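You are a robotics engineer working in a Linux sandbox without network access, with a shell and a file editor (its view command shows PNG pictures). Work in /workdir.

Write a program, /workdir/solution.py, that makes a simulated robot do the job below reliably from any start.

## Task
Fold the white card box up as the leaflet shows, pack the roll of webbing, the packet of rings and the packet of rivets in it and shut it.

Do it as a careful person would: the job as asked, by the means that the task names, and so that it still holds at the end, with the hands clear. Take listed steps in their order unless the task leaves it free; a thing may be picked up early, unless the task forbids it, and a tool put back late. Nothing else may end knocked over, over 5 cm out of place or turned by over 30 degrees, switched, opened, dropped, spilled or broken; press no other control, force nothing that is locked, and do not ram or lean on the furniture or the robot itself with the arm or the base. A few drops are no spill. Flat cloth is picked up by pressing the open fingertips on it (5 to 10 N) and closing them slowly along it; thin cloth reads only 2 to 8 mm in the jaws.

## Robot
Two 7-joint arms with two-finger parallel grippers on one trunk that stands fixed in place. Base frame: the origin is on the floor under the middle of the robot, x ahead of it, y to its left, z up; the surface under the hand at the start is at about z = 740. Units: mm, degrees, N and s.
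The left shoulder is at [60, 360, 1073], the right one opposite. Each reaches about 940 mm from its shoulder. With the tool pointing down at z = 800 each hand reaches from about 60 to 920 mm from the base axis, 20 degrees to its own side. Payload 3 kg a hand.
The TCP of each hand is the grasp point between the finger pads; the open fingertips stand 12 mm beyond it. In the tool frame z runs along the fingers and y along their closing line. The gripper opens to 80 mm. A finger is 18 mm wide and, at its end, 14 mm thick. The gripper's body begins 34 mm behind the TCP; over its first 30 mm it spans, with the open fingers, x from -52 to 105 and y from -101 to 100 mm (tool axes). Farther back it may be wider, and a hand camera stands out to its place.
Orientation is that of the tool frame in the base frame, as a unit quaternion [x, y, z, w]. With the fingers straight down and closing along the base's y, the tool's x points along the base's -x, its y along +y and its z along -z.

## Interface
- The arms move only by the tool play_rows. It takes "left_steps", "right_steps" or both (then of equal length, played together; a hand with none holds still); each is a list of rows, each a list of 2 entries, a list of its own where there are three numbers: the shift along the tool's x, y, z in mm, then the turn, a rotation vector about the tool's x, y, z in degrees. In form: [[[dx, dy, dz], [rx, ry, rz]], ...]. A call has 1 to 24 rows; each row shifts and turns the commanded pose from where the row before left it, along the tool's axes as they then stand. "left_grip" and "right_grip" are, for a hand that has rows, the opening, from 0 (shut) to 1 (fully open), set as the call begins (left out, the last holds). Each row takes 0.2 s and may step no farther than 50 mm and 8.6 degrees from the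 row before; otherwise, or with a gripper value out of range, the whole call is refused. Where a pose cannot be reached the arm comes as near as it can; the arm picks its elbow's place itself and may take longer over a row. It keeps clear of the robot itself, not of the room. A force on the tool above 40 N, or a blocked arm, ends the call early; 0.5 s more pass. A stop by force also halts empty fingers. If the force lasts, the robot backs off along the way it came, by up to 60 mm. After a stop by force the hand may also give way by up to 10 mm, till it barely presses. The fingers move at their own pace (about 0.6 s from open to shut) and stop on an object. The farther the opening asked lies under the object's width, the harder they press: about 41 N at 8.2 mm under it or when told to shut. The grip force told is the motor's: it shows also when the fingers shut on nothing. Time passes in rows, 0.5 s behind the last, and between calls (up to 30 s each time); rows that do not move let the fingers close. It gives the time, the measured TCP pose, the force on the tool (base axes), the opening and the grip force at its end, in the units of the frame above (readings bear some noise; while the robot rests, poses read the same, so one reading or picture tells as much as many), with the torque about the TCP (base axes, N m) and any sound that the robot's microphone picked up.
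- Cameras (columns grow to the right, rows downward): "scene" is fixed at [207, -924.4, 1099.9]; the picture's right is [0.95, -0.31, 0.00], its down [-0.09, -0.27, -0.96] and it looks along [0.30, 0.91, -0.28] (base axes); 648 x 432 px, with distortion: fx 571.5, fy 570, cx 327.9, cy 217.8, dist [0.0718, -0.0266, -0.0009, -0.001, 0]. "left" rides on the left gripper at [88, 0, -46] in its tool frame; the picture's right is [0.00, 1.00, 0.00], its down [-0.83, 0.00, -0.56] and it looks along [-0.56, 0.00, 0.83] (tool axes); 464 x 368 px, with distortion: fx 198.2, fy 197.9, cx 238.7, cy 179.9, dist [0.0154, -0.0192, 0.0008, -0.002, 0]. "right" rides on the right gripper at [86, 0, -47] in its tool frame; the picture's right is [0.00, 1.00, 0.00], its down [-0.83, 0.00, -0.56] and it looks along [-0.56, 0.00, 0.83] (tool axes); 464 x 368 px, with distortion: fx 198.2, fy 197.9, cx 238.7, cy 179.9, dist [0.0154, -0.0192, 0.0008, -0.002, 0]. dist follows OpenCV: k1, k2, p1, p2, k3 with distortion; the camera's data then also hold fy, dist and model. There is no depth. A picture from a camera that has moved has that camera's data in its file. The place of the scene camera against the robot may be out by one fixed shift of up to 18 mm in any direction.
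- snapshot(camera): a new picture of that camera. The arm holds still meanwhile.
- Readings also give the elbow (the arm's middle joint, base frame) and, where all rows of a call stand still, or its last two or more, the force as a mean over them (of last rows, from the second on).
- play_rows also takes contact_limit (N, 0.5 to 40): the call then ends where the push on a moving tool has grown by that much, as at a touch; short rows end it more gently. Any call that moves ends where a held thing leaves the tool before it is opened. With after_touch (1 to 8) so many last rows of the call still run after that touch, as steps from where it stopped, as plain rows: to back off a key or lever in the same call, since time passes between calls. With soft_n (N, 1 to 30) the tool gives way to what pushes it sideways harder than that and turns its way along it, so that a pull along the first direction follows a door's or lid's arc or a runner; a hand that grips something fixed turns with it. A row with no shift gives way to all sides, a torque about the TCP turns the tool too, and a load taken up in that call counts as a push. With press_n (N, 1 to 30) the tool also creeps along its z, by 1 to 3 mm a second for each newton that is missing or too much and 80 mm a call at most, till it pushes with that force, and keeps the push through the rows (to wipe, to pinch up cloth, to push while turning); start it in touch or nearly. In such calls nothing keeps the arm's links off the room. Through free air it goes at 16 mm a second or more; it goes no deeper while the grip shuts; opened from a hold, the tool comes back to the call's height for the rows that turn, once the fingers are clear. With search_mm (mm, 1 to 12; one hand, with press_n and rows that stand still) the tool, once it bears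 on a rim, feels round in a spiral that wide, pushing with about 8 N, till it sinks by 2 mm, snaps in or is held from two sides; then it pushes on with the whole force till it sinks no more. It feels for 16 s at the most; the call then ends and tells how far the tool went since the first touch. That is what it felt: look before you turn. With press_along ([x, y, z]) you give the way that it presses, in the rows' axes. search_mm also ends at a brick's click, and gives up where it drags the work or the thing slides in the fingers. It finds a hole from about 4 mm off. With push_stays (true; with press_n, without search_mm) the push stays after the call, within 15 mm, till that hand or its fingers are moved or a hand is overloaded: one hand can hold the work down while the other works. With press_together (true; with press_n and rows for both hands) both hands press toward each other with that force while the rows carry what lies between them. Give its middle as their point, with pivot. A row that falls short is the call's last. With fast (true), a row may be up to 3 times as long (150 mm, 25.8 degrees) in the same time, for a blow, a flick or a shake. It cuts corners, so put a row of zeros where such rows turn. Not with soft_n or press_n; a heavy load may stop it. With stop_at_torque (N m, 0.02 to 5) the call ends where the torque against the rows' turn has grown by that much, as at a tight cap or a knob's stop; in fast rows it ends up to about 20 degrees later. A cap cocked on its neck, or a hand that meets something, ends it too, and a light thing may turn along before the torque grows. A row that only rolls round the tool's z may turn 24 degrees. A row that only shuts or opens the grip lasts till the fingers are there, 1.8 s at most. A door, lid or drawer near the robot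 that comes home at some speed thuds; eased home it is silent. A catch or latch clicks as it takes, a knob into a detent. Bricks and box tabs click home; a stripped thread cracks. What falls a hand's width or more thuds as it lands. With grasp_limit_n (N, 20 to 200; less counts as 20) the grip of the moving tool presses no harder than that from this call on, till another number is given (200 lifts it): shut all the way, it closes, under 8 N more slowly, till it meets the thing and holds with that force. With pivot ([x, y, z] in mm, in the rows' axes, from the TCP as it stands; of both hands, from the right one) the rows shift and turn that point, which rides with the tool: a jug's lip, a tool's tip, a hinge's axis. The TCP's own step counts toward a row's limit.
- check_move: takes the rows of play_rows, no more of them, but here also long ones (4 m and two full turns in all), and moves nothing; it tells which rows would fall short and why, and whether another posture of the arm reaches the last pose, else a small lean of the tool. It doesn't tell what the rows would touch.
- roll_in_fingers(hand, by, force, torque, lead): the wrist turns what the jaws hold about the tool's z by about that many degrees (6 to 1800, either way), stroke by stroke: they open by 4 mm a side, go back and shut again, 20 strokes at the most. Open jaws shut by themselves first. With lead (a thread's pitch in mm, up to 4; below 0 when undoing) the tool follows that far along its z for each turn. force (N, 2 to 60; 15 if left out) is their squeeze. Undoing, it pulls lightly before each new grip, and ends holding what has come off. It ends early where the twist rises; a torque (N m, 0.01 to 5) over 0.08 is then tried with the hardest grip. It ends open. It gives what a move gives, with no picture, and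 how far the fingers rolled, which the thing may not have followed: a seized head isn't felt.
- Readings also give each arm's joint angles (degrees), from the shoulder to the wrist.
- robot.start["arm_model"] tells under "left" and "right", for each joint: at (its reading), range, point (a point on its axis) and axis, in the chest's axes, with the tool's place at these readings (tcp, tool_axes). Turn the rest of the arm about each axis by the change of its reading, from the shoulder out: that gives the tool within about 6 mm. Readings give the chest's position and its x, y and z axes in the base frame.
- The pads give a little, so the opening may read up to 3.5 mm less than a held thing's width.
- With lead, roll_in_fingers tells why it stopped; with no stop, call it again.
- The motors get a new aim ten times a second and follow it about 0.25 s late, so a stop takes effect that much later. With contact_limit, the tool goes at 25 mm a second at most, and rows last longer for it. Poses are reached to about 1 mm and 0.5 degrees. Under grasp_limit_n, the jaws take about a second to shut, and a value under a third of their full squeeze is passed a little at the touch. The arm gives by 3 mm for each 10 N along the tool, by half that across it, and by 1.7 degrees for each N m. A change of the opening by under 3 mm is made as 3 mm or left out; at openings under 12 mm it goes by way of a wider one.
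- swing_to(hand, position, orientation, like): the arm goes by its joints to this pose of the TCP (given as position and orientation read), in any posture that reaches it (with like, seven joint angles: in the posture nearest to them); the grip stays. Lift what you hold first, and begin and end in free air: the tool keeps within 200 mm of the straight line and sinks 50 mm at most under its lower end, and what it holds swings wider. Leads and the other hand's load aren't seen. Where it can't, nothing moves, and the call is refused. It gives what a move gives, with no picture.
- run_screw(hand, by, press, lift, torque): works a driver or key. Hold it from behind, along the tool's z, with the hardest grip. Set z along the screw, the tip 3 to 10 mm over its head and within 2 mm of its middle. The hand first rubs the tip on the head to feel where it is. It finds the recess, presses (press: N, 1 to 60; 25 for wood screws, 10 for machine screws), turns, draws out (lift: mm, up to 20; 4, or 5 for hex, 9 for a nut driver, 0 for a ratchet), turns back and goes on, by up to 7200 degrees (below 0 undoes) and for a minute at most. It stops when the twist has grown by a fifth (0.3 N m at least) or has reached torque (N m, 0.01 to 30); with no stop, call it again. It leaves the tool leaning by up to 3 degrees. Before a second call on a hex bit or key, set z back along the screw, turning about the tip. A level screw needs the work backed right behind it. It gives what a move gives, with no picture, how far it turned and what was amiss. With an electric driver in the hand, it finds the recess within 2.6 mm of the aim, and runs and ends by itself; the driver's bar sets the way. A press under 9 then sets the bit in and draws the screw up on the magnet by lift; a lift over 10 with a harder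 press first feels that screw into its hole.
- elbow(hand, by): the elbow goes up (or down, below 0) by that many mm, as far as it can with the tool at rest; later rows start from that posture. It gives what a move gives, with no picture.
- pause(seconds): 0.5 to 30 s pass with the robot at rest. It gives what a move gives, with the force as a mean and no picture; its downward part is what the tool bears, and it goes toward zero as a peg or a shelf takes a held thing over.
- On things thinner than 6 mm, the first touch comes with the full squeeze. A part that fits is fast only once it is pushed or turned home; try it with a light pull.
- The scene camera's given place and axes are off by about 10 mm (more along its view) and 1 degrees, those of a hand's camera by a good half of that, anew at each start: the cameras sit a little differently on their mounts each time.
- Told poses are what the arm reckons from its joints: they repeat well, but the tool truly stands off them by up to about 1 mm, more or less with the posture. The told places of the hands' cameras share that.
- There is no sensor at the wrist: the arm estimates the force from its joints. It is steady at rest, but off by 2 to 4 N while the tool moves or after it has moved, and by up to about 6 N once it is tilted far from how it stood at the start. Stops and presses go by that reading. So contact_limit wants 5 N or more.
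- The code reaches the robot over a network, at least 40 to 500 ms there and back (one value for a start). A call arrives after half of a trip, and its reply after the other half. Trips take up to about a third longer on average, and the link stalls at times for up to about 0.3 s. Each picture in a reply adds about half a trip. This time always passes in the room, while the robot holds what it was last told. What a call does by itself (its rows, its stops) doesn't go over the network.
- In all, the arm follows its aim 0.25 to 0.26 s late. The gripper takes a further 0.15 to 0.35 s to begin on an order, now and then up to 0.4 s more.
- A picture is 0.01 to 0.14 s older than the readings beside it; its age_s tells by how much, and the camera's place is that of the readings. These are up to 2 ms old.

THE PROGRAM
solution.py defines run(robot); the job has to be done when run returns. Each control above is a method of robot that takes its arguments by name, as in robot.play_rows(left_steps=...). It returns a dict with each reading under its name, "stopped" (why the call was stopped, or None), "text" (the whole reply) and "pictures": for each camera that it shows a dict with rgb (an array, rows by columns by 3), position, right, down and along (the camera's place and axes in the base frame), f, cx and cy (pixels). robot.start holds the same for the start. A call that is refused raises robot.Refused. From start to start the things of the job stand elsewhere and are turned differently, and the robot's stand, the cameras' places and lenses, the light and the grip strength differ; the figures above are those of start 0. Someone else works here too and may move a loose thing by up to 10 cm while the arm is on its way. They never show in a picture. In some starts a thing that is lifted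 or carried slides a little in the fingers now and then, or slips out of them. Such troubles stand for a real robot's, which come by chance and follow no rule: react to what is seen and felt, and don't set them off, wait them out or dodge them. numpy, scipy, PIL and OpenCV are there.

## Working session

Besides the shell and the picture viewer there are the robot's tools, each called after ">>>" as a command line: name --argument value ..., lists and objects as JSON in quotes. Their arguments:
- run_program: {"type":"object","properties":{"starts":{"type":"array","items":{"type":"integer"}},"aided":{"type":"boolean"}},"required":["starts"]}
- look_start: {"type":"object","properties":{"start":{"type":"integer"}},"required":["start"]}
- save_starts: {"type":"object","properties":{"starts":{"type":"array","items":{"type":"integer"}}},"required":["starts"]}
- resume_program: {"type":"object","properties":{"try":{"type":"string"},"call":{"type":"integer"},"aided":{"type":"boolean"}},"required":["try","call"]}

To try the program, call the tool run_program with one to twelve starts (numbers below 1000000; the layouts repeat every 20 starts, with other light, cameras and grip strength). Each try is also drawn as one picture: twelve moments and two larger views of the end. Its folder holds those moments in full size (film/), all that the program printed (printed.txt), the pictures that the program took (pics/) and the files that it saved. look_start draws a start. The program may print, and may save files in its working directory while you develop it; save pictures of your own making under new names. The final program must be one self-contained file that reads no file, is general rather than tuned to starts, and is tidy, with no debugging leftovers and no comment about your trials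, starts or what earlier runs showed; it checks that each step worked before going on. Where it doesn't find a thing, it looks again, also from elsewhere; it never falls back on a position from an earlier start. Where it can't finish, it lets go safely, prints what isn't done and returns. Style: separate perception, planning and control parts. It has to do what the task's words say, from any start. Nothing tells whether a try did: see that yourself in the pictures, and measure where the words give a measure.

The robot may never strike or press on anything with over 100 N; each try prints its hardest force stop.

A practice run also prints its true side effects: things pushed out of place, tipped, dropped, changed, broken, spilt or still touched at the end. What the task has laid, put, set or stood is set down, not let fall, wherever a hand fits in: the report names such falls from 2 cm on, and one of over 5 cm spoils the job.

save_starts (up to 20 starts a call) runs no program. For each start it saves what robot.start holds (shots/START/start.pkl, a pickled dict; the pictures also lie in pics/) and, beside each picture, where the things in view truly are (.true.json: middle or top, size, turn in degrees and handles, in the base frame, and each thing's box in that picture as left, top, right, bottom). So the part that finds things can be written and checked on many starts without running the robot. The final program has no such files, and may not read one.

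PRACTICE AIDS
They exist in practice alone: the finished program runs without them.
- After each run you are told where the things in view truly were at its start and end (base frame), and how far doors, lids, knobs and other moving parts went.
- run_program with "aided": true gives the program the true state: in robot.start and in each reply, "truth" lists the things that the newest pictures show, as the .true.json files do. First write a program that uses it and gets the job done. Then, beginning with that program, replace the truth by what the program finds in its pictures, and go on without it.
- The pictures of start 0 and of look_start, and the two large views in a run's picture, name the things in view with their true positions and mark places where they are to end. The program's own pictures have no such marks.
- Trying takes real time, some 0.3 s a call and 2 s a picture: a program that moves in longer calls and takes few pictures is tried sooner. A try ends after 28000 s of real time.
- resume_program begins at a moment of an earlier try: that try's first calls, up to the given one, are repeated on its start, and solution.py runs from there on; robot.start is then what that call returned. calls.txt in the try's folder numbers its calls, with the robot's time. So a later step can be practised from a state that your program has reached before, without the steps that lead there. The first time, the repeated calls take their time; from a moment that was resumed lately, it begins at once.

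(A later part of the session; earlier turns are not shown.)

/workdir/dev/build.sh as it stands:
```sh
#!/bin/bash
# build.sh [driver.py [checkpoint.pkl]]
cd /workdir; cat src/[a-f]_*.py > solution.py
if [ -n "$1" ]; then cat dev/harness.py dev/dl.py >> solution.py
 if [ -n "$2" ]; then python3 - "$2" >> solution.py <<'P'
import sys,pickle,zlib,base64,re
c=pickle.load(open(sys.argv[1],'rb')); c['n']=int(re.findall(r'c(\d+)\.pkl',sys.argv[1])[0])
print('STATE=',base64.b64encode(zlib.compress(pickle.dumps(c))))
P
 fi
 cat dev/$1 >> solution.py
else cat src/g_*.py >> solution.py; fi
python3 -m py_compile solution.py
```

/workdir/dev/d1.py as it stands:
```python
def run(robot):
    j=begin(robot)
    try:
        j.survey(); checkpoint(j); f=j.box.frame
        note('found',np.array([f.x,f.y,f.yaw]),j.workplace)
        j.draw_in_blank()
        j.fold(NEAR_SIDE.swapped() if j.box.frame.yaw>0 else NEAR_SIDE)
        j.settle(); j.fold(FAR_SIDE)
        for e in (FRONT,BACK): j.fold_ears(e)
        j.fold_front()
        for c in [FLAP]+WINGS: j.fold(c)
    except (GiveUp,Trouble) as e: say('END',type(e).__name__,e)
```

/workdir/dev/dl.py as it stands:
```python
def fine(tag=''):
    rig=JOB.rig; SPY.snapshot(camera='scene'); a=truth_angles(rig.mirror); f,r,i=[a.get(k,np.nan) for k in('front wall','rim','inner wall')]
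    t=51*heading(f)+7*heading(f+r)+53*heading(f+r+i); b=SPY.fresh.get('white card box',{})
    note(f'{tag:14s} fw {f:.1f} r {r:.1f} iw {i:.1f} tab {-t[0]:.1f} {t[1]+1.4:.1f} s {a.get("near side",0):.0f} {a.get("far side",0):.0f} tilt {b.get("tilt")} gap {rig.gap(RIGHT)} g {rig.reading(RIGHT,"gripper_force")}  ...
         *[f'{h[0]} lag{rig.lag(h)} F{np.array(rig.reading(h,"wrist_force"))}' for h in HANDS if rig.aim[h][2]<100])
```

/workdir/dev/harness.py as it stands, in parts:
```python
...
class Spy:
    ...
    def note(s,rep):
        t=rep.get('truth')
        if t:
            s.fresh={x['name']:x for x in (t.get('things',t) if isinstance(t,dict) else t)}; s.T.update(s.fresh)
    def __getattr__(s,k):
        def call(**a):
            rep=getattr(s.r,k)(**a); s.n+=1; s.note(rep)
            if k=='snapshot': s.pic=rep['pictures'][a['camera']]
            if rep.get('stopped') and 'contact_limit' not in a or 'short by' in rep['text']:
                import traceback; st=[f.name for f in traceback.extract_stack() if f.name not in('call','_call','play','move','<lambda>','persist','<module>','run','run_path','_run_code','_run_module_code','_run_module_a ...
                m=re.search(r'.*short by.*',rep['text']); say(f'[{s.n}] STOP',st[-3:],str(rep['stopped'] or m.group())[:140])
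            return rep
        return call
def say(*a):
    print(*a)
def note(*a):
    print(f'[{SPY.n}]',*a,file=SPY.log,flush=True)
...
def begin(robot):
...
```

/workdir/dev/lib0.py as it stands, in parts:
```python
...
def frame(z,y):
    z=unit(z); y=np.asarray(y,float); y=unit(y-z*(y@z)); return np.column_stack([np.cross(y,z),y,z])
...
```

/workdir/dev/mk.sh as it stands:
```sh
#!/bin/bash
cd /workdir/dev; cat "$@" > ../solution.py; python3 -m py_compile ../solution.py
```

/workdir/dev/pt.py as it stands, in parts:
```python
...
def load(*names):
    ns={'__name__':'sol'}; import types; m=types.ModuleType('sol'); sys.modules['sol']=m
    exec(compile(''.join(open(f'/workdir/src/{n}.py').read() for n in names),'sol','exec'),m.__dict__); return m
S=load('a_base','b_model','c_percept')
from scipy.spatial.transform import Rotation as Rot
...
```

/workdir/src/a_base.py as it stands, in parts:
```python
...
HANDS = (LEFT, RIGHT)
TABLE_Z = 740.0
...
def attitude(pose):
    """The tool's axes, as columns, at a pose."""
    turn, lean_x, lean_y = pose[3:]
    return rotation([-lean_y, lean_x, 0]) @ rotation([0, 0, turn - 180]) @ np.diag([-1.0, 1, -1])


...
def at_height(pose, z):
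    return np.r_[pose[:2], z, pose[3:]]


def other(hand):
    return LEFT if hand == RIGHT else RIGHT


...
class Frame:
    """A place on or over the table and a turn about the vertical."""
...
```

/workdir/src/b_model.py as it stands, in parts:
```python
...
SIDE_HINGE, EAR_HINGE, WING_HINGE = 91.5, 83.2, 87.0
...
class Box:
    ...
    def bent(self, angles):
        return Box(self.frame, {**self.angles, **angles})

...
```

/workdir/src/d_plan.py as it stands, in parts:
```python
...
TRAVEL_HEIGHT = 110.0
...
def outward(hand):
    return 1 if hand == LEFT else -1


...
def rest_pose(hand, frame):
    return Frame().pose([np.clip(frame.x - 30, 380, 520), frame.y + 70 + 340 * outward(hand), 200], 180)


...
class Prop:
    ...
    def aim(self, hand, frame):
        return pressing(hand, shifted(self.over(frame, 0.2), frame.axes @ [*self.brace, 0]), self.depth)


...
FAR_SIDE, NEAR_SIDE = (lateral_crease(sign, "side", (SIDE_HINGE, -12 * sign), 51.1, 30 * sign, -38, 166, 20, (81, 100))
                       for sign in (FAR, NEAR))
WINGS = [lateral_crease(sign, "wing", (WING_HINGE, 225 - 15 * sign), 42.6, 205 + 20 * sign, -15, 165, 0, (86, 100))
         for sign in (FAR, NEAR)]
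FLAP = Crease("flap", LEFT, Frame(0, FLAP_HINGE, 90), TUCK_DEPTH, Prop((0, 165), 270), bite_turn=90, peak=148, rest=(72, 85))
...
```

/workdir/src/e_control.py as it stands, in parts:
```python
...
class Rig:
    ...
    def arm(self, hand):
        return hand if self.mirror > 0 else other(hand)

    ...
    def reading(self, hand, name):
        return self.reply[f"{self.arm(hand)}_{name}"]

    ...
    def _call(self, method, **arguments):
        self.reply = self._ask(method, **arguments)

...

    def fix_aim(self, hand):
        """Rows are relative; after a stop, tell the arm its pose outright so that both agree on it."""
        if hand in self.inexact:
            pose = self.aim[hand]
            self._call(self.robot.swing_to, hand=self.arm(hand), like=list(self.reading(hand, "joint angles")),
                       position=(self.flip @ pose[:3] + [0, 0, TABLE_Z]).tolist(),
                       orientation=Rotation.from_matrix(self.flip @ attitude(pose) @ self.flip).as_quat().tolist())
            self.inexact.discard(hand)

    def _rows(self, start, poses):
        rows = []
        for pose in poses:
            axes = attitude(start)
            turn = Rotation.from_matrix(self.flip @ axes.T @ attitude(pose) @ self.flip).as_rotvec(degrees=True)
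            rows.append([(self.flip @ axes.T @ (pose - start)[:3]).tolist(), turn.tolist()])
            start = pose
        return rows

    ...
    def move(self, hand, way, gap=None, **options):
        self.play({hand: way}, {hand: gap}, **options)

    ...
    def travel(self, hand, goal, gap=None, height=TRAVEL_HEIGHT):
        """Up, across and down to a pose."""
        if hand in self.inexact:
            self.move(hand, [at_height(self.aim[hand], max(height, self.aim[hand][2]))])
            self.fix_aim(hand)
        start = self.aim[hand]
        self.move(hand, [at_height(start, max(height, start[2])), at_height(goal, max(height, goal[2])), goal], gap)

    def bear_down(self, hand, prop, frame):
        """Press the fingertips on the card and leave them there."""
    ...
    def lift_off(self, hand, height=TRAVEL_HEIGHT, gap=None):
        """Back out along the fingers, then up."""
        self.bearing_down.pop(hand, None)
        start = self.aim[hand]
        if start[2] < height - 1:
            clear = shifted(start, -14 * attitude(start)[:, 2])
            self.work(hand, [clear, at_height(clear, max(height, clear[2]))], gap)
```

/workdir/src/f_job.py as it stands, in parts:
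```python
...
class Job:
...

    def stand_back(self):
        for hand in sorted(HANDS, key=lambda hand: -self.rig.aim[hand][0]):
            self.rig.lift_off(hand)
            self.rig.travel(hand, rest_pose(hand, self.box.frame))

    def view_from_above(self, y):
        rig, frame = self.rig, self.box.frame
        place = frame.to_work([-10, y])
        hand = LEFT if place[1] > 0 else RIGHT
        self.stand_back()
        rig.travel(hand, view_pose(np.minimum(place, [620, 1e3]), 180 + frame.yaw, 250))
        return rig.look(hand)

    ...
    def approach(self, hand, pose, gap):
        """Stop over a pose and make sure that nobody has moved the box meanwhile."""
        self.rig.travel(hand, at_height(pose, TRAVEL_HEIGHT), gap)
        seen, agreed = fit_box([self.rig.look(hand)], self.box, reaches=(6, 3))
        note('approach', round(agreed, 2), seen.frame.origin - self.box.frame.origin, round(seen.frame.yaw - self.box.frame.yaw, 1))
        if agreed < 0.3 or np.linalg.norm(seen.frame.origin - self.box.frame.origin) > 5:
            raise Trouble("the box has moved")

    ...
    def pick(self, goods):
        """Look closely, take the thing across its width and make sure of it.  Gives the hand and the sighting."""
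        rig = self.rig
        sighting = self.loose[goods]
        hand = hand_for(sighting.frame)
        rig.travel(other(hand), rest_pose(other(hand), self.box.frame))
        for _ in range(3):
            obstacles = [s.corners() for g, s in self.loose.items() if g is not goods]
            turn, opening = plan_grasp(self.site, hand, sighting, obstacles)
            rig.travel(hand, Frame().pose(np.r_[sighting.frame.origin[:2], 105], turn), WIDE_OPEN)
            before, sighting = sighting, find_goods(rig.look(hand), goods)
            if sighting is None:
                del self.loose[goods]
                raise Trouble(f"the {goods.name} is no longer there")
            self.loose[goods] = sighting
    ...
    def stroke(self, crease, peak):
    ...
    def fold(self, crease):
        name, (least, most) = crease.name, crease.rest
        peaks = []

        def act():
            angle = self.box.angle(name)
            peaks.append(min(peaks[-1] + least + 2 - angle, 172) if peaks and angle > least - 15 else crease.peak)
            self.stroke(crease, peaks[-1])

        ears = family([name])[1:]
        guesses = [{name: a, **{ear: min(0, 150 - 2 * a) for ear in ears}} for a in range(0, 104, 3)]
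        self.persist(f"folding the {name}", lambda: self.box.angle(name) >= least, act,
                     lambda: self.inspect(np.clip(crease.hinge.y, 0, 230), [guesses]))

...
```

>>> resume_program --try "063_start4" --call 180

```text
start 4: the program ran to its end; ended at 546 s after 24 calls; force stops 0; side effects: none; picture: runs/065_start4/film.png
truly, at the start (base frame, mm): white card box middle [475.0, 110.0, 741.0], turned 157.0 degrees; roll of webbing middle [356.0, -367.0, 750.0], turned 50.0 degrees; white card box inside top [474.0, 108.0, 743.0], turned 157.0 degrees; packet of rings middle [470.0, -269.0, 750.0], turned 89.0 degrees; packet of rivets middle [663.0, 385.0, 750.0], turned 170.0 degrees; white card box front wall middle [518.0, 213.0, 741.0], turned to -0.0 degrees (shut 90.0, open 0.0); white card box wall top middle [530.0, 240.0, 741.0], turned to -0.0 degrees (shut 90.0, open 0.0); white card box right front ear middle [411.0, 259.0, 741.0], turned to -0.0 degrees (shut 90.0, open 0.0); white card box inner wall middle [541.0, 266.0, 741.0], turned to -0.0 degrees (shut 90.0, open 0.0); white card box right side middle [367.0, 155.0, 741.0], turned to 0.0 degrees (shut 90.0, open 0.0); white card box left front ear middle [626.0, 168.0, 741.0], turned to -0.0 degrees (shut 90.0, open 0.0); white card box left side middle [583.0, 64.0, 741.0], turned to 0.0 degrees (shut 90.0, open 0.0); white card box back wall middle [431.0, 6.0, 741.0], turned to -0.0 degrees (shut 90.0, open 0.0); white card box right back ear middle [324.0, 52.0, 741.0], turned to 0.0 degrees (shut 90.0, open 0.0); white card box left lid wing middle [487.0, -137.0, 741.0], turned to 0.0 degrees (shut 90.0, open 0.0); white card box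 left back ear middle [539.0, -39.0, 741.0], turned to 0.0 degrees (shut 90.0, open 0.0)
truly, at the end (base frame, mm): white card box middle [428.0, 103.0, 741.0], turned -169.0 degrees; roll of webbing middle [356.0, -367.0, 750.0], turned 50.0 degrees; white card box inside top [428.0, 101.0, 743.0], turned -169.0 degrees; packet of rings middle [476.0, -352.0, 750.0], turned 88.0 degrees; packet of rivets middle [663.0, 385.0, 750.0], turned 170.0 degrees; white card box back wall middle [448.0, -7.0, 741.0], turned to 0.0 degrees (shut 90.0, open 0.0); white card box lid middle [468.0, -113.0, 741.0], turned to -0.0 degrees (shut 90.0, open 0.0); white card box right back ear middle [381.0, 6.0, 768.0], turned to 83.9 degrees (shut 90.0, open 0.0); white card box left back ear middle [506.0, 31.0, 768.0], turned to 86.2 degrees (shut 90.0, open 0.0); white card box left lid wing middle [573.0, -96.0, 742.0], turned to 0.1 degrees (shut 90.0, open 0.0); white card box right lid wing middle [363.0, -135.0, 742.0], turned to 0.1 degrees (shut 90.0, open 0.0); white card box lid flap middle [486.0, -213.0, 742.0], turned to 0.0 degrees (shut 90.0, open 0.0); white card box left side middle [518.0, 120.0, 767.0], turned to 88.8 degrees (shut 90.0, open 0.0); white card box right side middle [337.0, 86.0, 767.0], turned to 88.8 degrees (shut 90.0, open 0.0); white card box inner wall middle [413.0, 181.0, 768.0], turned to 98.2 degrees (shut 90.0, open 0.0); white card box wall top middle [412.0, 185.0, 793.0], turned to 80.9 degrees (shut 90.0, open 0.0)
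truly, parts that move: white card box front wall turns from 90 (shut) to 0 (open) degrees: -0 at the start, -0.7 to 90.5 on the way, 89.5 at the end; white card box wall top turns from 90 (shut) to 0 (open) degrees: -0 at the start, -0 to 82 on the way, 80.9 at the end; white card box right front ear turns from 90 (shut) to 0 (open) degrees: -0 at the start, -0 to 90 on the way, 89.6 at the end; white card box inner wall turns from 90 (shut) to 0 (open) degrees: -0 at the start, -0 to 127.5 on the way, 98.2 at the end; white card box right side turns from 90 (shut) to 0 (open) degrees: 0 at the start, 0 to 88.8 on the way, 88.8 at the end; white card box left front ear turns from 90 (shut) to 0 (open) degrees: -0 at the start, -0 to 90 on the way, 89.6 at the end; white card box left side turns from 90 (shut) to 0 (open) degrees: 0 at the start, 0 to 88.8 on the way, 88.8 at the end; white card box back wall turns from 90 (shut) to 0 (open) degrees: -0 at the start, -0 to 2.1 on the way, 0 at the end
```

```bash
cd /workdir && cat $(ls -d runs/* | tail -1)/log.txt
```

```text
[180] start l [ -10.1  305.8 1387. ] [-14. -28.  26. 164.  17.  42.  -3.] r [  86.1 -135.1 1308. ] [-75. -43.  87. 121.  47.  87.   1.]
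[182] rest l [ -10.1  305.8 1387. ] [-14. -28.  26. 164.  17.  42.  -3.] r [  15.1 -138.1 1309. ] [-60. -49.  63. 161.  51.  60. -40.]
[183] over l [ -10.1  305.8 1387. ] [-14. -28.  26. 164.  17.  42.  -4.] r [  81.   -72.9 1228. ] [-81. -52. 127. 115.  61.  46. -70.]
[186] rest l [  -9.1  305.8 1388. ] [-14. -28.  26. 164.  17.  42.  -4.] r [  13.1 -142.2 1311.9] [-59. -48.  62. 161.  50.  59. -39.]
[187] lbow: [-5.1, -336.0, 1392.0]|right hand out of reach, approached as far as the arm can: row 1|chest position: [0.3, -0.1, 1073.1]|chest axes: [[1.0, 0.0, 0.0], [0.0, 1.0, 0.0002], [0.0, -0.0002, 1.0]]
[188] t_joint angles: [-3.5, -26.0, 14.2, 164.1, 9.1, 41.3, 2.3]|right_elbow: [-5.1, -336.0, 1392.0]|chest position: [0.2, 0.2, 1073.1]|chest axes: [[1.0, 0.0, 0.0], [0.0, 1.0, -0.0001], [0.0, 0.0001, 1.0]]
[188] up l [  -5.1  336.  1392. ] [ -4. -26.  14. 164.   9.  41.   2.] r [  -1.9 -302.1 1387.9] [-22. -28.  22. 164.  14.  42. -13.]
[189] over l [  -5.1  336.  1392. ] [ -4. -26.  14. 164.   9.  41.   2.] r [ 294.1 -256.9 1277. ] [ 14.  38.  31. 118. -35.  33. -10.]
[192] rest l [  -5.1  336.  1392. ] [ -4. -26.  14. 164.   9.  41.   2.] r [  -1.9 -301.9 1388.1] [-22. -28.  22. 165.  15.  42. -14.]
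[193] over l [  -5.1  336.  1392. ] [ -4. -26.  14. 164.   9.  41.   2.] r [ 297.1 -260.9 1275. ] [ 13.  39.  32. 118. -37.  33.  -8.]
[196] rest l [  -5.1  336.  1392. ] [ -4. -26.  14. 164.   9.  41.   2.] r [  -1. -297. 1388.] [-24. -28.  24. 164.  16.  43. -14.]
[197] over l [  -5.1  336.  1392. ] [ -4. -26.  14. 164.   9.  41.   2.] r [ 300.  -264.  1273.1] [ 12.  40.  33. 118. -38.  34.  -8.]
[198] up l [  -5.1  336.  1392. ] [ -4. -26.  14. 164.   9.  41.   2.] r [ 267.1 -227.8 1287.9] [ 26.  35.  19. 119. -22.  30. -18.]
[199] over l [  -5.1  336.  1392. ] [ -4. -26.  14. 164.   9.  41.   2.] r [ 274.9 -220.8 1275.9] [ 27.  37.  18. 118. -23.  28. -18.]
[203] rest l [  -5.1  336.  1392. ] [ -4. -26.  14. 164.   9.  41.   2.] r [  -4.  -345.9 1392.9] [ -6. -26.   5. 165.   3.  41.  -4.]
[204] over l [  -5.1  336.  1392. ] [ -4. -26.  14. 164.   9.  41.   2.] r [ 267.  -227.9 1288.9] [ 26.  35.  19. 119. -22.  30. -18.]
```

```bash
cd /workdir && cat > dev/sub.py <<'E'
def sub(f,a,b,n=1):
    s=open(f).read(); assert s.count(a)>=1,(f,a); open(f,'w').write(s.replace(a,b) if n==0 else s.replace(a,b,n))
def between(f,a,b,new):
    s=open(f).read(); i=s.index(a); k=s.index(b,i+1) if b else len(s); open(f,'w').write(s[:i]+new+s[k:])
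A,B,V,P,C,J,G=['/workdir/src/'+n+'.py' for n in('a_base','b_model','c_percept','d_plan','e_control','f_job','g_run')]
E
cd dev && python3 - <<'E'
from sub import *
between(C,'    def fix_aim','    def _rows','''    def _swing(self, hand, like):
        pose = self.aim[hand]
        self._call(self.robot.swing_to, hand=self.arm(hand), like=[float(angle) for angle in like],
                   position=(self.flip @ pose[:3] + [0, 0, TABLE_Z]).tolist(),
                   orientation=Rotation.from_matrix(self.flip @ attitude(pose) @ self.flip).as_quat().tolist())
        self.inexact.discard(hand)

    def fix_aim(self, hand):
        """Rows are relative; after a stop, tell the arm its pose outright so that both agree on it."""
        if hand in self.inexact:
            self._swing(hand, self.reading(hand, "joint angles"))

    def straighten(self, hand):
        """An elbow that has wandered sideways would bring the forearms together: stand it upright again."""
        joints = self.reading(hand, "joint angles")
        if abs(joints[4]) > 8:
            note('straighten', hand, np.round(joints))
            self._swing(hand, [0, joints[1], 0, joints[3], 0, joints[5], 0])
            note('   ->', np.round(self.reading(hand, "joint angles")))

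''')
sub(C,'''        start = self.aim[hand]
        self.move(hand, [at_height(start, max(height, start[2])), at_height(goal, max(height, goal[2])), goal], gap)
''','''        start = self.aim[hand]
        if gap is not None or not np.allclose(start, goal, atol=0.01):
            self.move(hand, [at_height(start, max(height, start[2])), at_height(goal, max(height, goal[2])), goal], gap)
''')
between(J,'    def stand_back','    def view_from_above','''    def rest(self, hand):
        self.rig.lift_off(hand)
        self.rig.travel(hand, rest_pose(hand, self.workplace))
        self.rig.straighten(hand)

    def stand_back(self):
        for hand in sorted(HANDS, key=lambda hand: -self.rig.aim[hand][0]):
            self.rest(hand)

''')
sub(J,'''        self.rig.travel(hand, at_height(pose, TRAVEL_HEIGHT), gap)
        seen''','''        self.rest(other(hand))
        self.rig.travel(hand, at_height(pose, TRAVEL_HEIGHT), gap)
        seen''')
sub(J,"        rig.travel(other(hand), rest_pose(other(hand), self.box.frame))\n","        self.rest(other(hand))\n")
sub(P,"Frame().pose([np.clip(frame.x - 30, 380, 520), frame.y + 70 + 340 * outward(hand), 200], 180)","Frame().pose([np.clip(frame.x - 20, 420, 520), 360 * outward(hand), 200], 180)")
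E
cd .. ; cat > dev/d2.py <<'E'
def run(robot):
    j=begin(robot); rig=j.rig
    try:
        j.box=j.box.bent({FAR_SIDE.name:89,NEAR_SIDE.name:89}); j.stand_back()
        for c in [FLAP]+WINGS: j.fold(c)
    except (GiveUp,Trouble) as e: say('END',type(e).__name__,e)
E
sed -i "s/'call','_call',/'call','_call','_ask',/" dev/harness.py
python3 - <<'E'
import sys; sys.path.insert(0,'/workdir/dev')
from sub import *
sub('/workdir/dev/harness.py',"            return rep\n","            for l in rep['text'].splitlines():\n                if 'leant' in l or 'thud' in l: say(f'[{s.n}]',l)\n            return rep\n")
E
bash dev/build.sh d2.py runs/063_start4/c180.pkl
```

```text
(no output)
```

>>> resume_program --try "063_start4" --call 180 --aided true

```text
start 4: the program ran to its end; ended at 737 s after 100 calls; force stops 0; side effects: none; picture: runs/066_start4/film.png
truly, at the start (base frame, mm): white card box middle [475.0, 110.0, 741.0], turned 157.0 degrees; roll of webbing middle [356.0, -367.0, 750.0], turned 50.0 degrees; white card box inside top [474.0, 108.0, 743.0], turned 157.0 degrees; packet of rings middle [470.0, -269.0, 750.0], turned 89.0 degrees; packet of rivets middle [663.0, 385.0, 750.0], turned 170.0 degrees; white card box front wall middle [518.0, 213.0, 741.0], turned to -0.0 degrees (shut 90.0, open 0.0); white card box wall top middle [530.0, 240.0, 741.0], turned to -0.0 degrees (shut 90.0, open 0.0); white card box right front ear middle [411.0, 259.0, 741.0], turned to -0.0 degrees (shut 90.0, open 0.0); white card box inner wall middle [541.0, 266.0, 741.0], turned to -0.0 degrees (shut 90.0, open 0.0); white card box right side middle [367.0, 155.0, 741.0], turned to 0.0 degrees (shut 90.0, open 0.0);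 white card box left front ear middle [626.0, 168.0, 741.0], turned to -0.0 degrees (shut 90.0, open 0.0); white card box left side middle [583.0, 64.0, 741.0], turned to 0.0 degrees (shut 90.0, open 0.0); white card box back wall middle [431.0, 6.0, 741.0], turned to -0.0 degrees (shut 90.0, open 0.0); white card box right back ear middle [324.0, 52.0, 741.0], turned to 0.0 degrees (shut 90.0, open 0.0); white card box left lid wing middle [487.0, -137.0, 741.0], turned to 0.0 degrees (shut 90.0, open 0.0); white card box left back ear middle [539.0, -39.0, 741.0], turned to 0.0 degrees (shut 90.0, open 0.0)
truly, at the end (base frame, mm): white card box middle [430.0, 107.0, 742.0], turned -162.0 degrees; roll of webbing middle [356.0, -367.0, 750.0], turned 50.0 degrees; white card box inside top [431.0, 105.0, 743.0], turned -162.0 degrees; packet of rings middle [476.0, -352.0, 750.0], turned 88.0 degrees; packet of rivets middle [663.0, 385.0, 750.0], turned 170.0 degrees; white card box wall top middle [404.0, 186.0, 793.0], turned to 80.5 degrees (shut 90.0, open 0.0); white card box left lid wing middle [584.0, -77.0, 761.0], turned to 87.1 degrees (shut 90.0, open 0.0); white card box left front ear middle [463.0, 206.0, 768.0], turned to 89.6 degrees (shut 90.0, open 0.0); white card box front wall middle [403.0, 189.0, 767.0], turned to 89.5 degrees (shut 90.0, open 0.0); white card box inner wall middle [405.0, 183.0, 769.0], turned to 98.6 degrees (shut 90.0, open 0.0); white card box lid flap middle [526.0, -182.0, 762.0], turned to 79.7 degrees (shut 90.0, open 0.0); white card box lid middle [499.0, -101.0, 741.0], turned to 0.0 degrees (shut 90.0, open 0.0); white card box left back ear middle [517.0, 46.0, 768.0], turned to 86.0 degrees (shut 90.0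, open 0.0); white card box right front ear middle [344.0, 166.0, 768.0], turned to 89.6 degrees (shut 90.0, open 0.0); white card box right lid wing middle [420.0, -131.0, 761.0], turned to 96.9 degrees (shut 90.0, open 0.0); white card box back wall middle [465.0, 0.0, 742.0], turned to -0.1 degrees (shut 90.0, open 0.0)
truly, parts that move: white card box front wall turns from 90 (shut) to 0 (open) degrees: -0 at the start, -0 to 89.5 on the way, 89.5 at the end; white card box wall top turns from 90 (shut) to 0 (open) degrees: -0 at the start, -0 to 80.9 on the way, 80.5 at the end; white card box right front ear turns from 90 (shut) to 0 (open) degrees: -0 at the start, -0 to 89.6 on the way, 89.6 at the end; white card box inner wall turns from 90 (shut) to 0 (open) degrees: -0 at the start, -0 to 98.6 on the way, 98.6 at the end; white card box right side turns from 90 (shut) to 0 (open) degrees: 0 at the start, 0 to 88.8 on the way, 88.7 at the end; white card box left front ear turns from 90 (shut) to 0 (open) degrees: -0 at the start, -0 to 89.6 on the way, 89.6 at the end; white card box left side turns from 90 (shut) to 0 (open) degrees: 0 at the start, 0 to 88.8 on the way, 88.7 at the end; white card box back wall turns from 90 (shut) to 0 (open) degrees: -0 at the start, -0.1 to -0 on the way, -0.1 at the end
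[249] STOP ['act', 'stroke', 'work'] stopped in row 5 (left hand): the arm was blocked (hand on something outside); the commanded pose is now the measured one
[251] STOP ['act', 'stroke', 'work'] stopped in row 2 (left hand): the arm was blocked (hand on something outside); the commanded pose is now the measured one
[253] STOP ['act', 'stroke', 'work'] stopped in row 2 (left hand): the arm was blocked (hand on something outside); the commanded pose is now the measured one
folding the near wing: stopped in row 2 (left hand): the arm was blocked (hand on something outside); the commanded pose is now the measured one
```

```bash
cd /workdir && cat $(ls -d runs/* | tail -1)/log.txt
```

```text
[181] straighten right [-62. -47.  66. 157.  52.  59. -38.]
[182]    -> [ 22. -24. -24. 161. -14.  41.  10.]
[183] straighten left [-19. -23.  21. 161.  12.  41.  -9.]
[184]    -> [ -1. -22.   1. 161.   0.  40.  -0.]
[186] approach 0.75 [0.9 0.4 0. ] -0.0
[194] bite flap dz 0.00 z 0.5 clear 0.2 then 0.5 resisted 5.2
[195]    left 5.1
[200]   peek peak fp=146 fbe=86 nbe=84 fs=89 ns=89 r=81 fw=90 box 428 -105 -11 l lag[-0.1 -0.3  1. ] F[ 0.  -1.8  1.9] r lag[ 1.6 -0.6  7.7] F[-2.3  5.7 18.4]
[203] straighten left [-27. -24.  30. 161.  18.  42. -13.]
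[204]    -> [ -0. -22.   1. 161.   0.  41.   0.]
[206] straighten right [ 22. -23. -24. 161. -14.  42.  10.]
[207]    -> [  1. -22.  -1. 161.  -1.  40.   1.]
[209] inspect t=557 box 427.7 -105.6 -10.5 err 0.7 -0.6 0.5 | est ns=89 nfe=83 nbe=85 fs=89 ffe=84 fbe=87 fw=89 r=80 iw=100 fp=80 | true r=81 ffe=90 fw=90 iw=98 fp=80 nfe=90 fbe=86 nbe=84
[211] approach 0.83 [-0.4  0.7  0. ] 0.0
[219] bite far wing dz 0.24 z 0.5 clear 0.5 then 1.3 resisted 5.1
[220]    left 5.7
[225]   peek peak fw=160 box 425 -105 -11 l lag[-0.2 -0.8  7.3] F[-4.9 -0.9 19.3] r lag[0.7 0.1 2.7] F[3.8 1.1 3. ]
[228] straighten right [-32. -26.  34. 160.  21.  43. -15.]
[229]    -> [ -0. -22.   0. 161.   0.  40.   0.]
[233] inspect t=620 box 424.6 -105.5 -10.8 err -0.4 -0.5 0.2 | est ns=89 nfe=83 nbe=85 fs=89 ffe=84 fbe=87 fw=89 r=80 iw=100 fp=80 fw=87 | true r=81 fw=87 ffe=90 fw=90 iw=98 fbe=86 fp=80 nfe=90 nbe=84
[235] approach 0.77 [-0.2  1.9  0. ] 0.1
[244] bite near wing dz -0.12 z 0.3 clear 0.4 then 0.9 resisted 4.5
[245]    left 3.4
[263] inspect t=693 box 430.9 -107.8 -18.2 err -0.1 -0.8 -0.2 | est ns=89 nfe=83 nbe=85 fs=89 ffe=84 fbe=87 fw=89 r=80 iw=100 fp=80 fw=87 nw=79 | true r=81 ffe=90 fw=87 fp=80 fw=90 iw=98 nw=80 nfe=90 fbe=86
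[265] approach 0.89 [ 0.6 -0.4  0. ] 0.0
[273]   peek peak nw=170 iw=99 r=80 box 430 -107 -18 l lag[-0.2  0.7  1.2] F[-2.8 -0.6  1.8] r lag[2.4 1.9 7.3] F[ 0.9  0.1 16.5]
[280] inspect t=736 box 430.4 -108.0 -18.3 err 0.4 -1.0 -0.3 | est ns=89 nfe=83 nbe=85 fs=89 ffe=84 fbe=87 fw=89 r=80 iw=100 fp=80 fw=87 nw=105 | true r=80 fw=87 ffe=90 fw=90 iw=99 fp=80 fbe=86 nfe=90 nw=97
```

```bash
cd /workdir && sed -n '244,256p' runs/066_start4/calls.txt | tr '\n' ';'; ls runs/066_start4/film runs/066_start4/pics | tr '\n' ' '; grep -n "def wing" -A12 dev/e9*.py dev/e1[1-3].py | head -50
```

```text
244 648.0 s play_rows;245 652.8 s play_rows;246 654.8 s play_rows;247 658.6 s play_rows;248 664.4 s play_rows;249 666.4 s play_rows;250 668.4 s play_rows;251 669.6 s play_rows;252 671.6 s play_rows;253 673.2 s play_rows;254 674.9 s play_rows;255 676.2 s play_rows;256 677.5 s swing_to;runs/066_start4/film: 00_484s.png 01_510s.png 02_537s.png 03_566s.png 04_597s.png 05_600s.png 06_600s.png 07_635s.png 08_668s.png 09_705s.png 10_719s.png 11_737s.png  runs/066_start4/pics: 226_left.json 226_left.png 232_left.json 232_left.png 247_scene.json 247_scene.png 256_right.json 256_right.png 258_right.json 258_right.png 274_scene.json 274_scene.png 282_right.json 282_right.png 284_right.json 284_right.png 314_right.json 314_right.png 316_right.json 316_right.png 325_scene.json 325_scene.png 332_right.json 332_right.png dev/e9.py:1:def wing(g,sx,top):
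dev/e9.py-2-    h='F' if sx>0 else 'L'; o=other(h); sy=1 if o=='L' else -1
dev/e9.py-3-    g.snap(); B=g.box(); y0=205
dev/e9.py-4-    H=lambda: hold(g,B,o,(-sx*42,y0+sy*20),180 if sx>0 else 360,(-sx*10,0),pre=(sx*1.3,0),pt=[9,0,12])
dev/e9.py-5-    if sx>0: H()
dev/e9.py-6-    dz=bite(g,B,h,(sx*87,y0+20-sy*15),(sx,0),42,holder=None if sx>0 else H); g.see('bitten')
dev/e9.py-7-    fold(g,B,h,(sx*87,y0+25-sy*30),(sx,0),42,top,dz,side=(0,-sy*12)); g.see('rest')
dev/e9.py-8-    release(g,'F',to=B.pose([100,0,150],g.cmd['F'][3])); release(g,'L',to=B.pose([-60,400,150],g.cmd['L'][3]))
dev/e9.py-9-def flap(g,top):
dev/e9.py-10-    g.snap(); B=g.box()
dev/e9.py-11-    hold(g,B,'F',(0,165),270,gap=70)
dev/e9.py-12-    dz=bite(g,B,'L',(0,300),(0,1),42,psi=180); g.see('bitten')
dev/e9.py-13-    fold(g,B,'L',(0,300),(0,1),42,top,dz); g.see('rest')
--
dev/e9a.py:1:def wing(g,sx,top):
dev/e9a.py-2-    h='F' if sx>0 else 'L'; o=other(h); sy=1 if o=='L' else -1
dev/e9a.py-3-    g.snap(); B=g.box(); y0=205
dev/e9a.py-4-    H=lambda: hold(g,B,o,(-sx*42,y0+sy*20),180 if sx>0 else 360,(-sx*10,0),pre=(sx*1.3,0),pt=[9,0,12])
dev/e9a.py-5-    if sx>0: H()
dev/e9a.py-6-    dz=bite(g,B,h,(sx*87,y0+20-sy*15),(sx,0),42,holder=None if sx>0 else H); g.see('bitten')
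dev/e9a.py-7-    fold(g,B,h,(sx*87,y0+25-sy*30),(sx,0),42,top,dz,side=(0,-sy*12)); g.see('rest')
dev/e9a.py-8-    release(g,'F',to=B.pose([100,0,150],g.cmd['F'][3])); release(g,'L',to=B.pose([-60,400,150],g.cmd['L'][3]))
dev/e9a.py-9-def flap(g,top):
dev/e9a.py-10-    g.snap(); B=g.box()
dev/e9a.py-11-    hold(g,B,'F',(0,165),270,gap=70)
dev/e9a.py-12-    dz=bite(g,B,'L',(0,300),(0,1),42,psi=180); g.see('bitten')
dev/e9a.py-13-    fold(g,B,'L',(0,300),(0,1),42,top,dz); g.see('rest')
```

View /workdir/runs/066_start4/film.png

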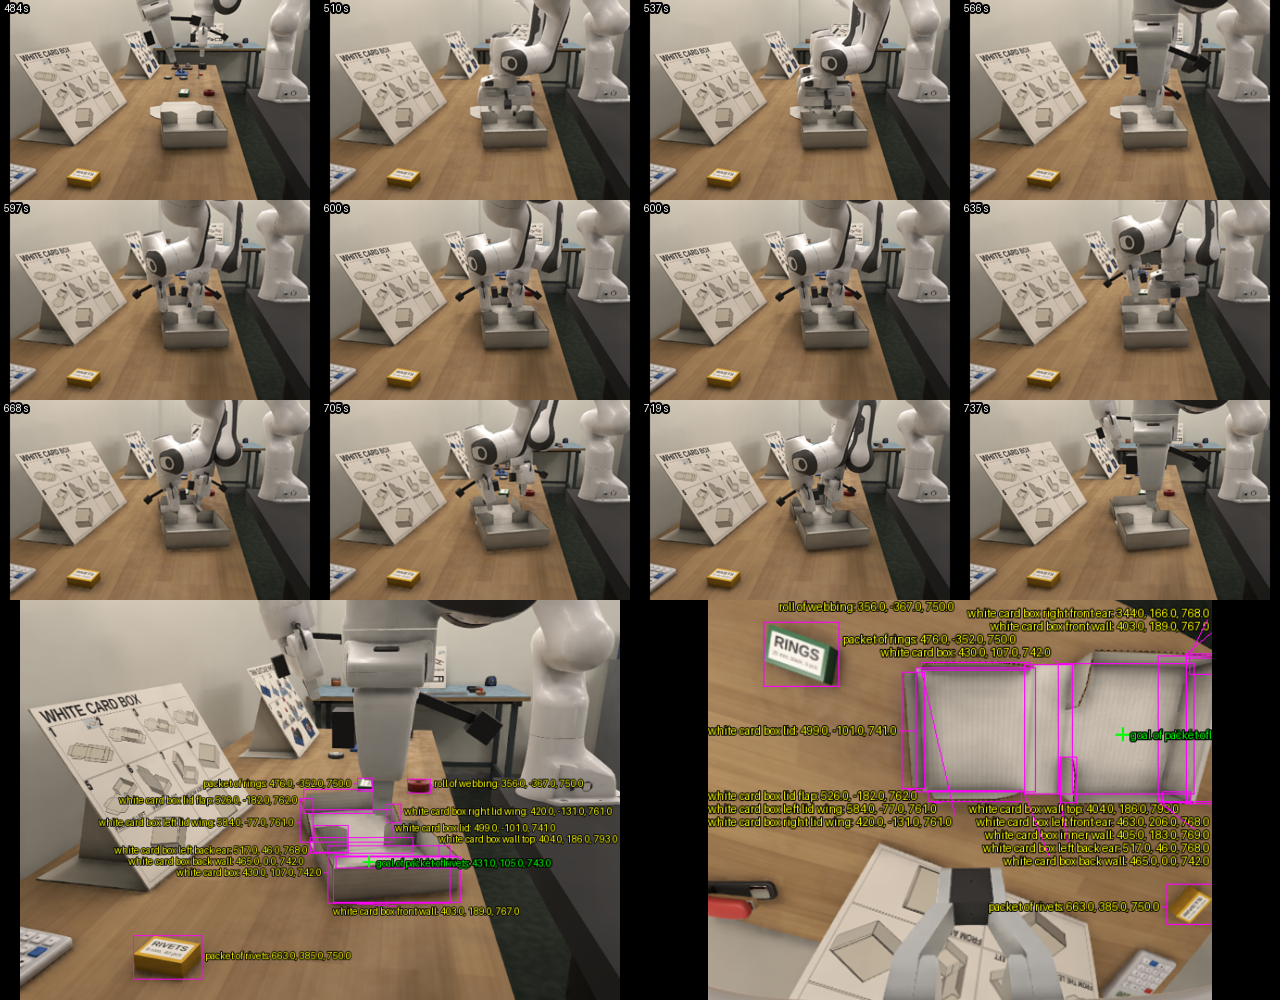

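```bash
cd /workdir/dev && python3 - <<'E'
from sub import *
sub(P,"(WING_HINGE, 225 - 15 * sign), 42.6, 205 + 20 * sign, -15, 165,","(WING_HINGE, 230 - 10 * sign), 42.6, 218 + 23 * sign, -14, 167,")
between(J,'''        peaks = []
''','''        ears = family''','''        peaks = []

        def act():
            angle = self.box.angle(name)
            peak = min(peaks[-1] + least + 2 - angle, 172) if peaks and angle > least - 15 else crease.peak
            self.stroke(crease, peak)
            peaks.append(peak)

''')
E
cd ..; sed -i 's/\[FLAP\]+WINGS/WINGS+[FLAP]/' dev/d1.py dev/d2.py; bash dev/build.sh d2.py runs/063_start4/c180.pkl; cut -c1-200 runs/049_start0/printed.txt | tail -42; cut -c1-200 runs/050_start0/printed.txt | tail
```

```text
    (32, 12) l=10 lf=82
    (40, 22) l=14 box=(471, -214, 742, -17.0, 0)
    (50, 32) lfe=91 l=16 rfe=91 box=(471, -214, 742, -17.0, 1)
    (55, 38) bw=66 lfe=90 l=23 rfe=90 box=(471, -214, 741, -17.0, 0)
    (72, 38) bw=79 lbe=89 l=28 box=(471, -214, 742, -17.0, 0)
    (88, 38) bw=90 lbe=90 l=35 box=(471, -214, 741, -17.0, 0)
    (91, 50) l=51 box=(471, -214, 742, -17.0, 1)
[104] roll t=517 L: d[-1.3  1.6 -0.4] F[0.9 2.7 1.2] g0.0 F: d[0.4 0.  4.4] F[-2.4 -4.5 10.4] g75.6  
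[105]  t=519 L: d[1.2 4.2 3.7] F[2.4 1.6 2.4] g0.0 F: d[ 0.6 -2.2  4.6] F[-3.2 -4.3  2.1] g75.6 STOP stopped in row 4 (right hand): the force on the tool passed its limit at 40 N (the readings are fro
    (91, 62) l=60 lf=95 box=(472, -214, 741, -17.0, 0)
[107] shut t=521 L: d[0.2 0.4 0.3] F[0.6 3.5 3.4] g0.0 F: d[0.3 0.4 0.2] F[-3.3 -1.3  3.4] g75.4  
    (88, 70) l=67 lf=87 box=(472, -215, 741, -17.0, 0)
[109] shut t=523 L: d[ 0.1 -0.4  0.2] F[0.6 1.  2.8] g0.0 F: d[0.1 0.2 0.2] F[-3.7 -2.1  3.2] g75.6  
    (88, 74) l=71 lf=96
[111] shut t=525 L: d[-0.4 -0.1 -1.3] F[0.4 0.  1. ] g0.0 F: d[0.2 0.7 0.2] F[-3.7 -1.   3.5] g75.6  
    (88, 77) l=75 lf=97
[113] shut t=527 L: d[ 0.1 -0.2 -0.2] F[ 0.5 -0.4  2.6] g0.0 F: d[0.1 0.6 0.2] F[-3.9 -0.6  3.8] g75.6  
    (88, 80) l=78
[116] shut t=530 L: d[-0.1 -0.3  0.1] F[ 0.5 -0.6  2.8] g0.0 F: d[0.1 1.8 0.1] F[-2.7  0.1  0.2] g75.6  
    (89, 85) l=84 lf=95 box=(472, -217, 741, -17.0, 0)
[118] shut t=532 L: d[0.3 0.1 0.1] F[1.6 0.7 2.8] g0.0 F: d[0.2 1.9 0.1] F[-2.5  0.1  0.3] g75.6  
    (90, 90) iw=102 l=90 lf=91
[120] shut t=534 L: d[ 0.2 -0.2  0.5] F[ 0.9 -0.1  1.9] g0.0 F: d[0.1 1.9 0.1] F[-2.7  0.3  0.4] g75.6  
    (90, 92) l=92 lf=89
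MARK shut 121
[ 0.3  3.8 51.4]
     bw=88 ls=90 l=94 lf=86 rs=90
[125] z54 t=543 L: d[ 0.7  0.7 -1.8] F[ 1.8  2.9 -0.7] g0.0 F: d[-0.   0.   0.5] F[-4.6 -4.7  6.5] g60.4  
     l=95 lf=85 box=(473, -216, 741, -17.0, 0)
[127] z51 t=546 L: d[ 0.8  0.7 -1.8] F[ 2.   2.7 -1.2] g0.0 F: d[ 0.3 -0.7  0.9] F[-5.1 -5.6  7.8] g60.4  
     
[129] z48 t=548 L: d[ 0.5  0.7 -1.7] F[2.9 4.2 0.3] g0.0 F: d[-0.2 -0.6 -0.2] F[-3.3 -6.   4.9] g60.2  
     
[131] z45 t=551 L: d[ 0.3  0.7 -1.7] F[ 3.2  3.5 -0.1] g0.0 F: d[ 0.5 -0.4  2.5] F[-3.3 -5.8 14.2] g60.2  
     
[133] off t=555 L: d[ 0.3 -0.7 -2. ] F[ 0.9 -1.  -0.3] g0.0 F: d[ 0.6 -0.1  2.4] F[-2.  -3.7 13.4] g60.2  
     llw=89
[135] off t=558 L: d[ 0.5 -0.9 -2.1] F[ 0.7 -0.9  0. ] g0.0 F: d[-0.4  0.6 -0.6] F[-2.3  1.3 -0.5] g60.4  
     wt=77 box=(473, -215, 741, -17.0, 0)
[137] off t=561 L: d[ 0.4 -0.9 -2.1] F[ 1.  -1.1  0.9] g0.0 F: d[-0.4  0.3 -1.5] F[-2.4  0.3  0.5] g60.4  
     
    end rbe=90
     bw=90 fw=90 iw=102 lfe=90 llw=90 ls=89 l=92 lf=88 rlw=89 rs=89 wt=78 box=(472, -217, 741, -17.0, 0)
[2] off t=537 L: d[ 0.2 -0.5 -0.3] F[ 1.  -0.4  0.7] g0.0 F: d[ 0.   0.  -0.1] F[-2.4  0.1  0.4] g75.6  
     bw=87 l=91
[4] off t=541 L: d[ 0.1 -0.2 -0.2] F[ 0.2 -0.2  0.6] g0.0 F: d[ 0.   0.  -0.1] F[-2.5  0.   0.2] g75.6  
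     
     
     
     
     
```

>>> resume_program --try "063_start4" --call 180 --aided true

```text
start 4: the program ran to its end; ended at 686 s after 76 calls; force stops 0; side effects: none; picture: runs/067_start4/film.png
truly, at the start (base frame, mm): white card box middle [475.0, 110.0, 741.0], turned 157.0 degrees; roll of webbing middle [356.0, -367.0, 750.0], turned 50.0 degrees; white card box inside top [474.0, 108.0, 743.0], turned 157.0 degrees; packet of rings middle [470.0, -269.0, 750.0], turned 89.0 degrees; packet of rivets middle [663.0, 385.0, 750.0], turned 170.0 degrees; white card box front wall middle [518.0, 213.0, 741.0], turned to -0.0 degrees (shut 90.0, open 0.0); white card box wall top middle [530.0, 240.0, 741.0], turned to -0.0 degrees (shut 90.0, open 0.0); white card box right front ear middle [411.0, 259.0, 741.0], turned to -0.0 degrees (shut 90.0, open 0.0); white card box inner wall middle [541.0, 266.0, 741.0], turned to -0.0 degrees (shut 90.0, open 0.0); white card box right side middle [367.0, 155.0, 741.0], turned to 0.0 degrees (shut 90.0, open 0.0); white card box left front ear middle [626.0, 168.0, 741.0], turned to -0.0 degrees (shut 90.0, open 0.0); white card box left side middle [583.0, 64.0, 741.0], turned to 0.0 degrees (shut 90.0, open 0.0); white card box back wall middle [431.0, 6.0, 741.0], turned to -0.0 degrees (shut 90.0, open 0.0); white card box right back ear middle [324.0, 52.0, 741.0], turned to 0.0 degrees (shut 90.0, open 0.0); white card box left lid wing middle [487.0, -137.0, 741.0], turned to 0.0 degrees (shut 90.0, open 0.0); white card box left back ear middle [539.0, -39.0, 741.0], turned to 0.0 degrees (shut 90.0, open 0.0)
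truly, at the end (base frame, mm): white card box middle [422.0, 103.0, 742.0], turned -168.0 degrees; roll of webbing middle [356.0, -367.0, 750.0], turned 50.0 degrees; white card box inside top [422.0, 102.0, 743.0], turned -168.0 degrees; packet of rings middle [476.0, -352.0, 750.0], turned 88.0 degrees; packet of rivets middle [663.0, 385.0, 750.0], turned 170.0 degrees; white card box wall top middle [404.0, 185.0, 793.0], turned to 80.6 degrees (shut 90.0, open 0.0); white card box left lid wing middle [555.0, -95.0, 761.0], turned to 88.7 degrees (shut 90.0, open 0.0); white card box left front ear middle [465.0, 198.0, 768.0], turned to 89.6 degrees (shut 90.0, open 0.0); white card box front wall middle [403.0, 188.0, 767.0], turned to 89.5 degrees (shut 90.0, open 0.0); white card box inner wall middle [405.0, 181.0, 769.0], turned to 98.5 degrees (shut 90.0, open 0.0); white card box lid flap middle [487.0, -194.0, 762.0], turned to 78.8 degrees (shut 90.0, open 0.0); white card box lid middle [469.0, -111.0, 741.0], turned to 0.0 degrees (shut 90.0, open 0.0); white card box right front ear middle [343.0, 171.0, 768.0], turned to 89.6 degrees (shut 90.0, open 0.0); white card box left back ear middle [502.0, 34.0, 768.0], turned to 86.1 degrees (shut 90.0, open 0.0); white card box right lid wing middle [385.0, -133.0, 761.0], turned to 89.1 degrees (shut 90.0, open 0.0); white card box back wall middle [446.0, -6.0, 742.0], turned to -0.0 degrees (shut 90.0, open 0.0)
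truly, parts that move: white card box front wall turns from 90 (shut) to 0 (open) degrees: -0 at the start, -0 to 89.5 on the way, 89.5 at the end; white card box wall top turns from 90 (shut) to 0 (open) degrees: -0 at the start, -0 to 80.9 on the way, 80.6 at the end; white card box right front ear turns from 90 (shut) to 0 (open) degrees: -0 at the start, -0 to 89.6 on the way, 89.6 at the end; white card box inner wall turns from 90 (shut) to 0 (open) degrees: -0 at the start, -0 to 98.5 on the way, 98.5 at the end; white card box right side turns from 90 (shut) to 0 (open) degrees: 0 at the start, 0 to 88.8 on the way, 88.7 at the end; white card box left front ear turns from 90 (shut) to 0 (open) degrees: -0 at the start, -0 to 89.6 on the way, 89.6 at the end; white card box left side turns from 90 (shut) to 0 (open) degrees: 0 at the start, 0 to 88.8 on the way, 88.8 at the end; white card box back wall turns from 90 (shut) to 0 (open) degrees: -0 at the start, -0.1 to -0 on the way, -0 at the end
```

```bash
cd /workdir && grep -v -e straighten -e '  ->' $(ls -d runs/* | tail -1)/log.txt
```

```text
[187] approach 0.89 [-1.1  0.2  0. ] -0.0
[194] bite far wing dz 0.25 z 0.9 clear 0.9 then 2.2 resisted 4.8
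[195]    left 5.9
[200]   peek peak fw=163 fbe=86 nbe=84 fs=89 ns=89 ffe=90 iw=98 box 425 -103 -11 l lag[-0.1 -1.1  7.2] F[-1.6  1.  18. ] r lag[0.3 0.3 2. ] F[ 2.3 -1.1  4.9]
[208] inspect t=557 box 424.6 -103.4 -10.9 err -0.4 -0.4 0.1 | est ns=89 nfe=83 nbe=85 fs=89 ffe=84 fbe=87 fw=89 r=80 iw=100 fw=88 | true r=81 fw=89 ffe=90 fw=90 iw=98 fbe=86 nfe=90 nbe=84
[210] approach 0.8 [-0.2  1.7  0. ] 0.0
[218] bite near wing dz -0.18 z 0.9 clear 0.6 then 0.8 resisted 4.1
[219]    left 3.8
[224]   peek peak nw=163 box 423 -101 -13 l lag[ 0.  -0.3  2. ] F[-2.   0.5  2.5] r lag[3.5 1.2 7.6] F[ 5.4  0.  11.2]
[232] inspect t=624 box 422.4 -102.0 -12.5 err 0.4 -0.0 0.5 | est ns=89 nfe=83 nbe=85 fs=89 ffe=84 fbe=87 fw=89 r=80 iw=100 fw=88 nw=88 | true r=81 fw=89 ffe=90 fw=90 iw=98 fbe=86 nfe=90 nw=89
[235] approach 0.76 [1.3 0.4 0. ] -0.1
[242] bite flap dz 0.21 z 0.9 clear 0.9 then 1.3 resisted 5.1
[243]    left 5.1
[248]   peek peak fp=145 box 422 -104 -12 l lag[ 0.1 -0.2  1.5] F[ 0.3 -1.4  2.3] r lag[ 1.2 -0.7  7.4] F[-3.4  5.2 19.2]
[256] inspect t=685 box 422.1 -104.3 -12.4 err 0.1 -1.3 -0.4 | est ns=89 nfe=83 nbe=85 fs=89 ffe=84 fbe=87 fw=89 r=80 iw=100 fw=88 nw=88 fp=78 | true r=81 fw=89 ffe=90 fw=90 iw=98 fp=79 nfe=90 fbe=86 nw=89
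```

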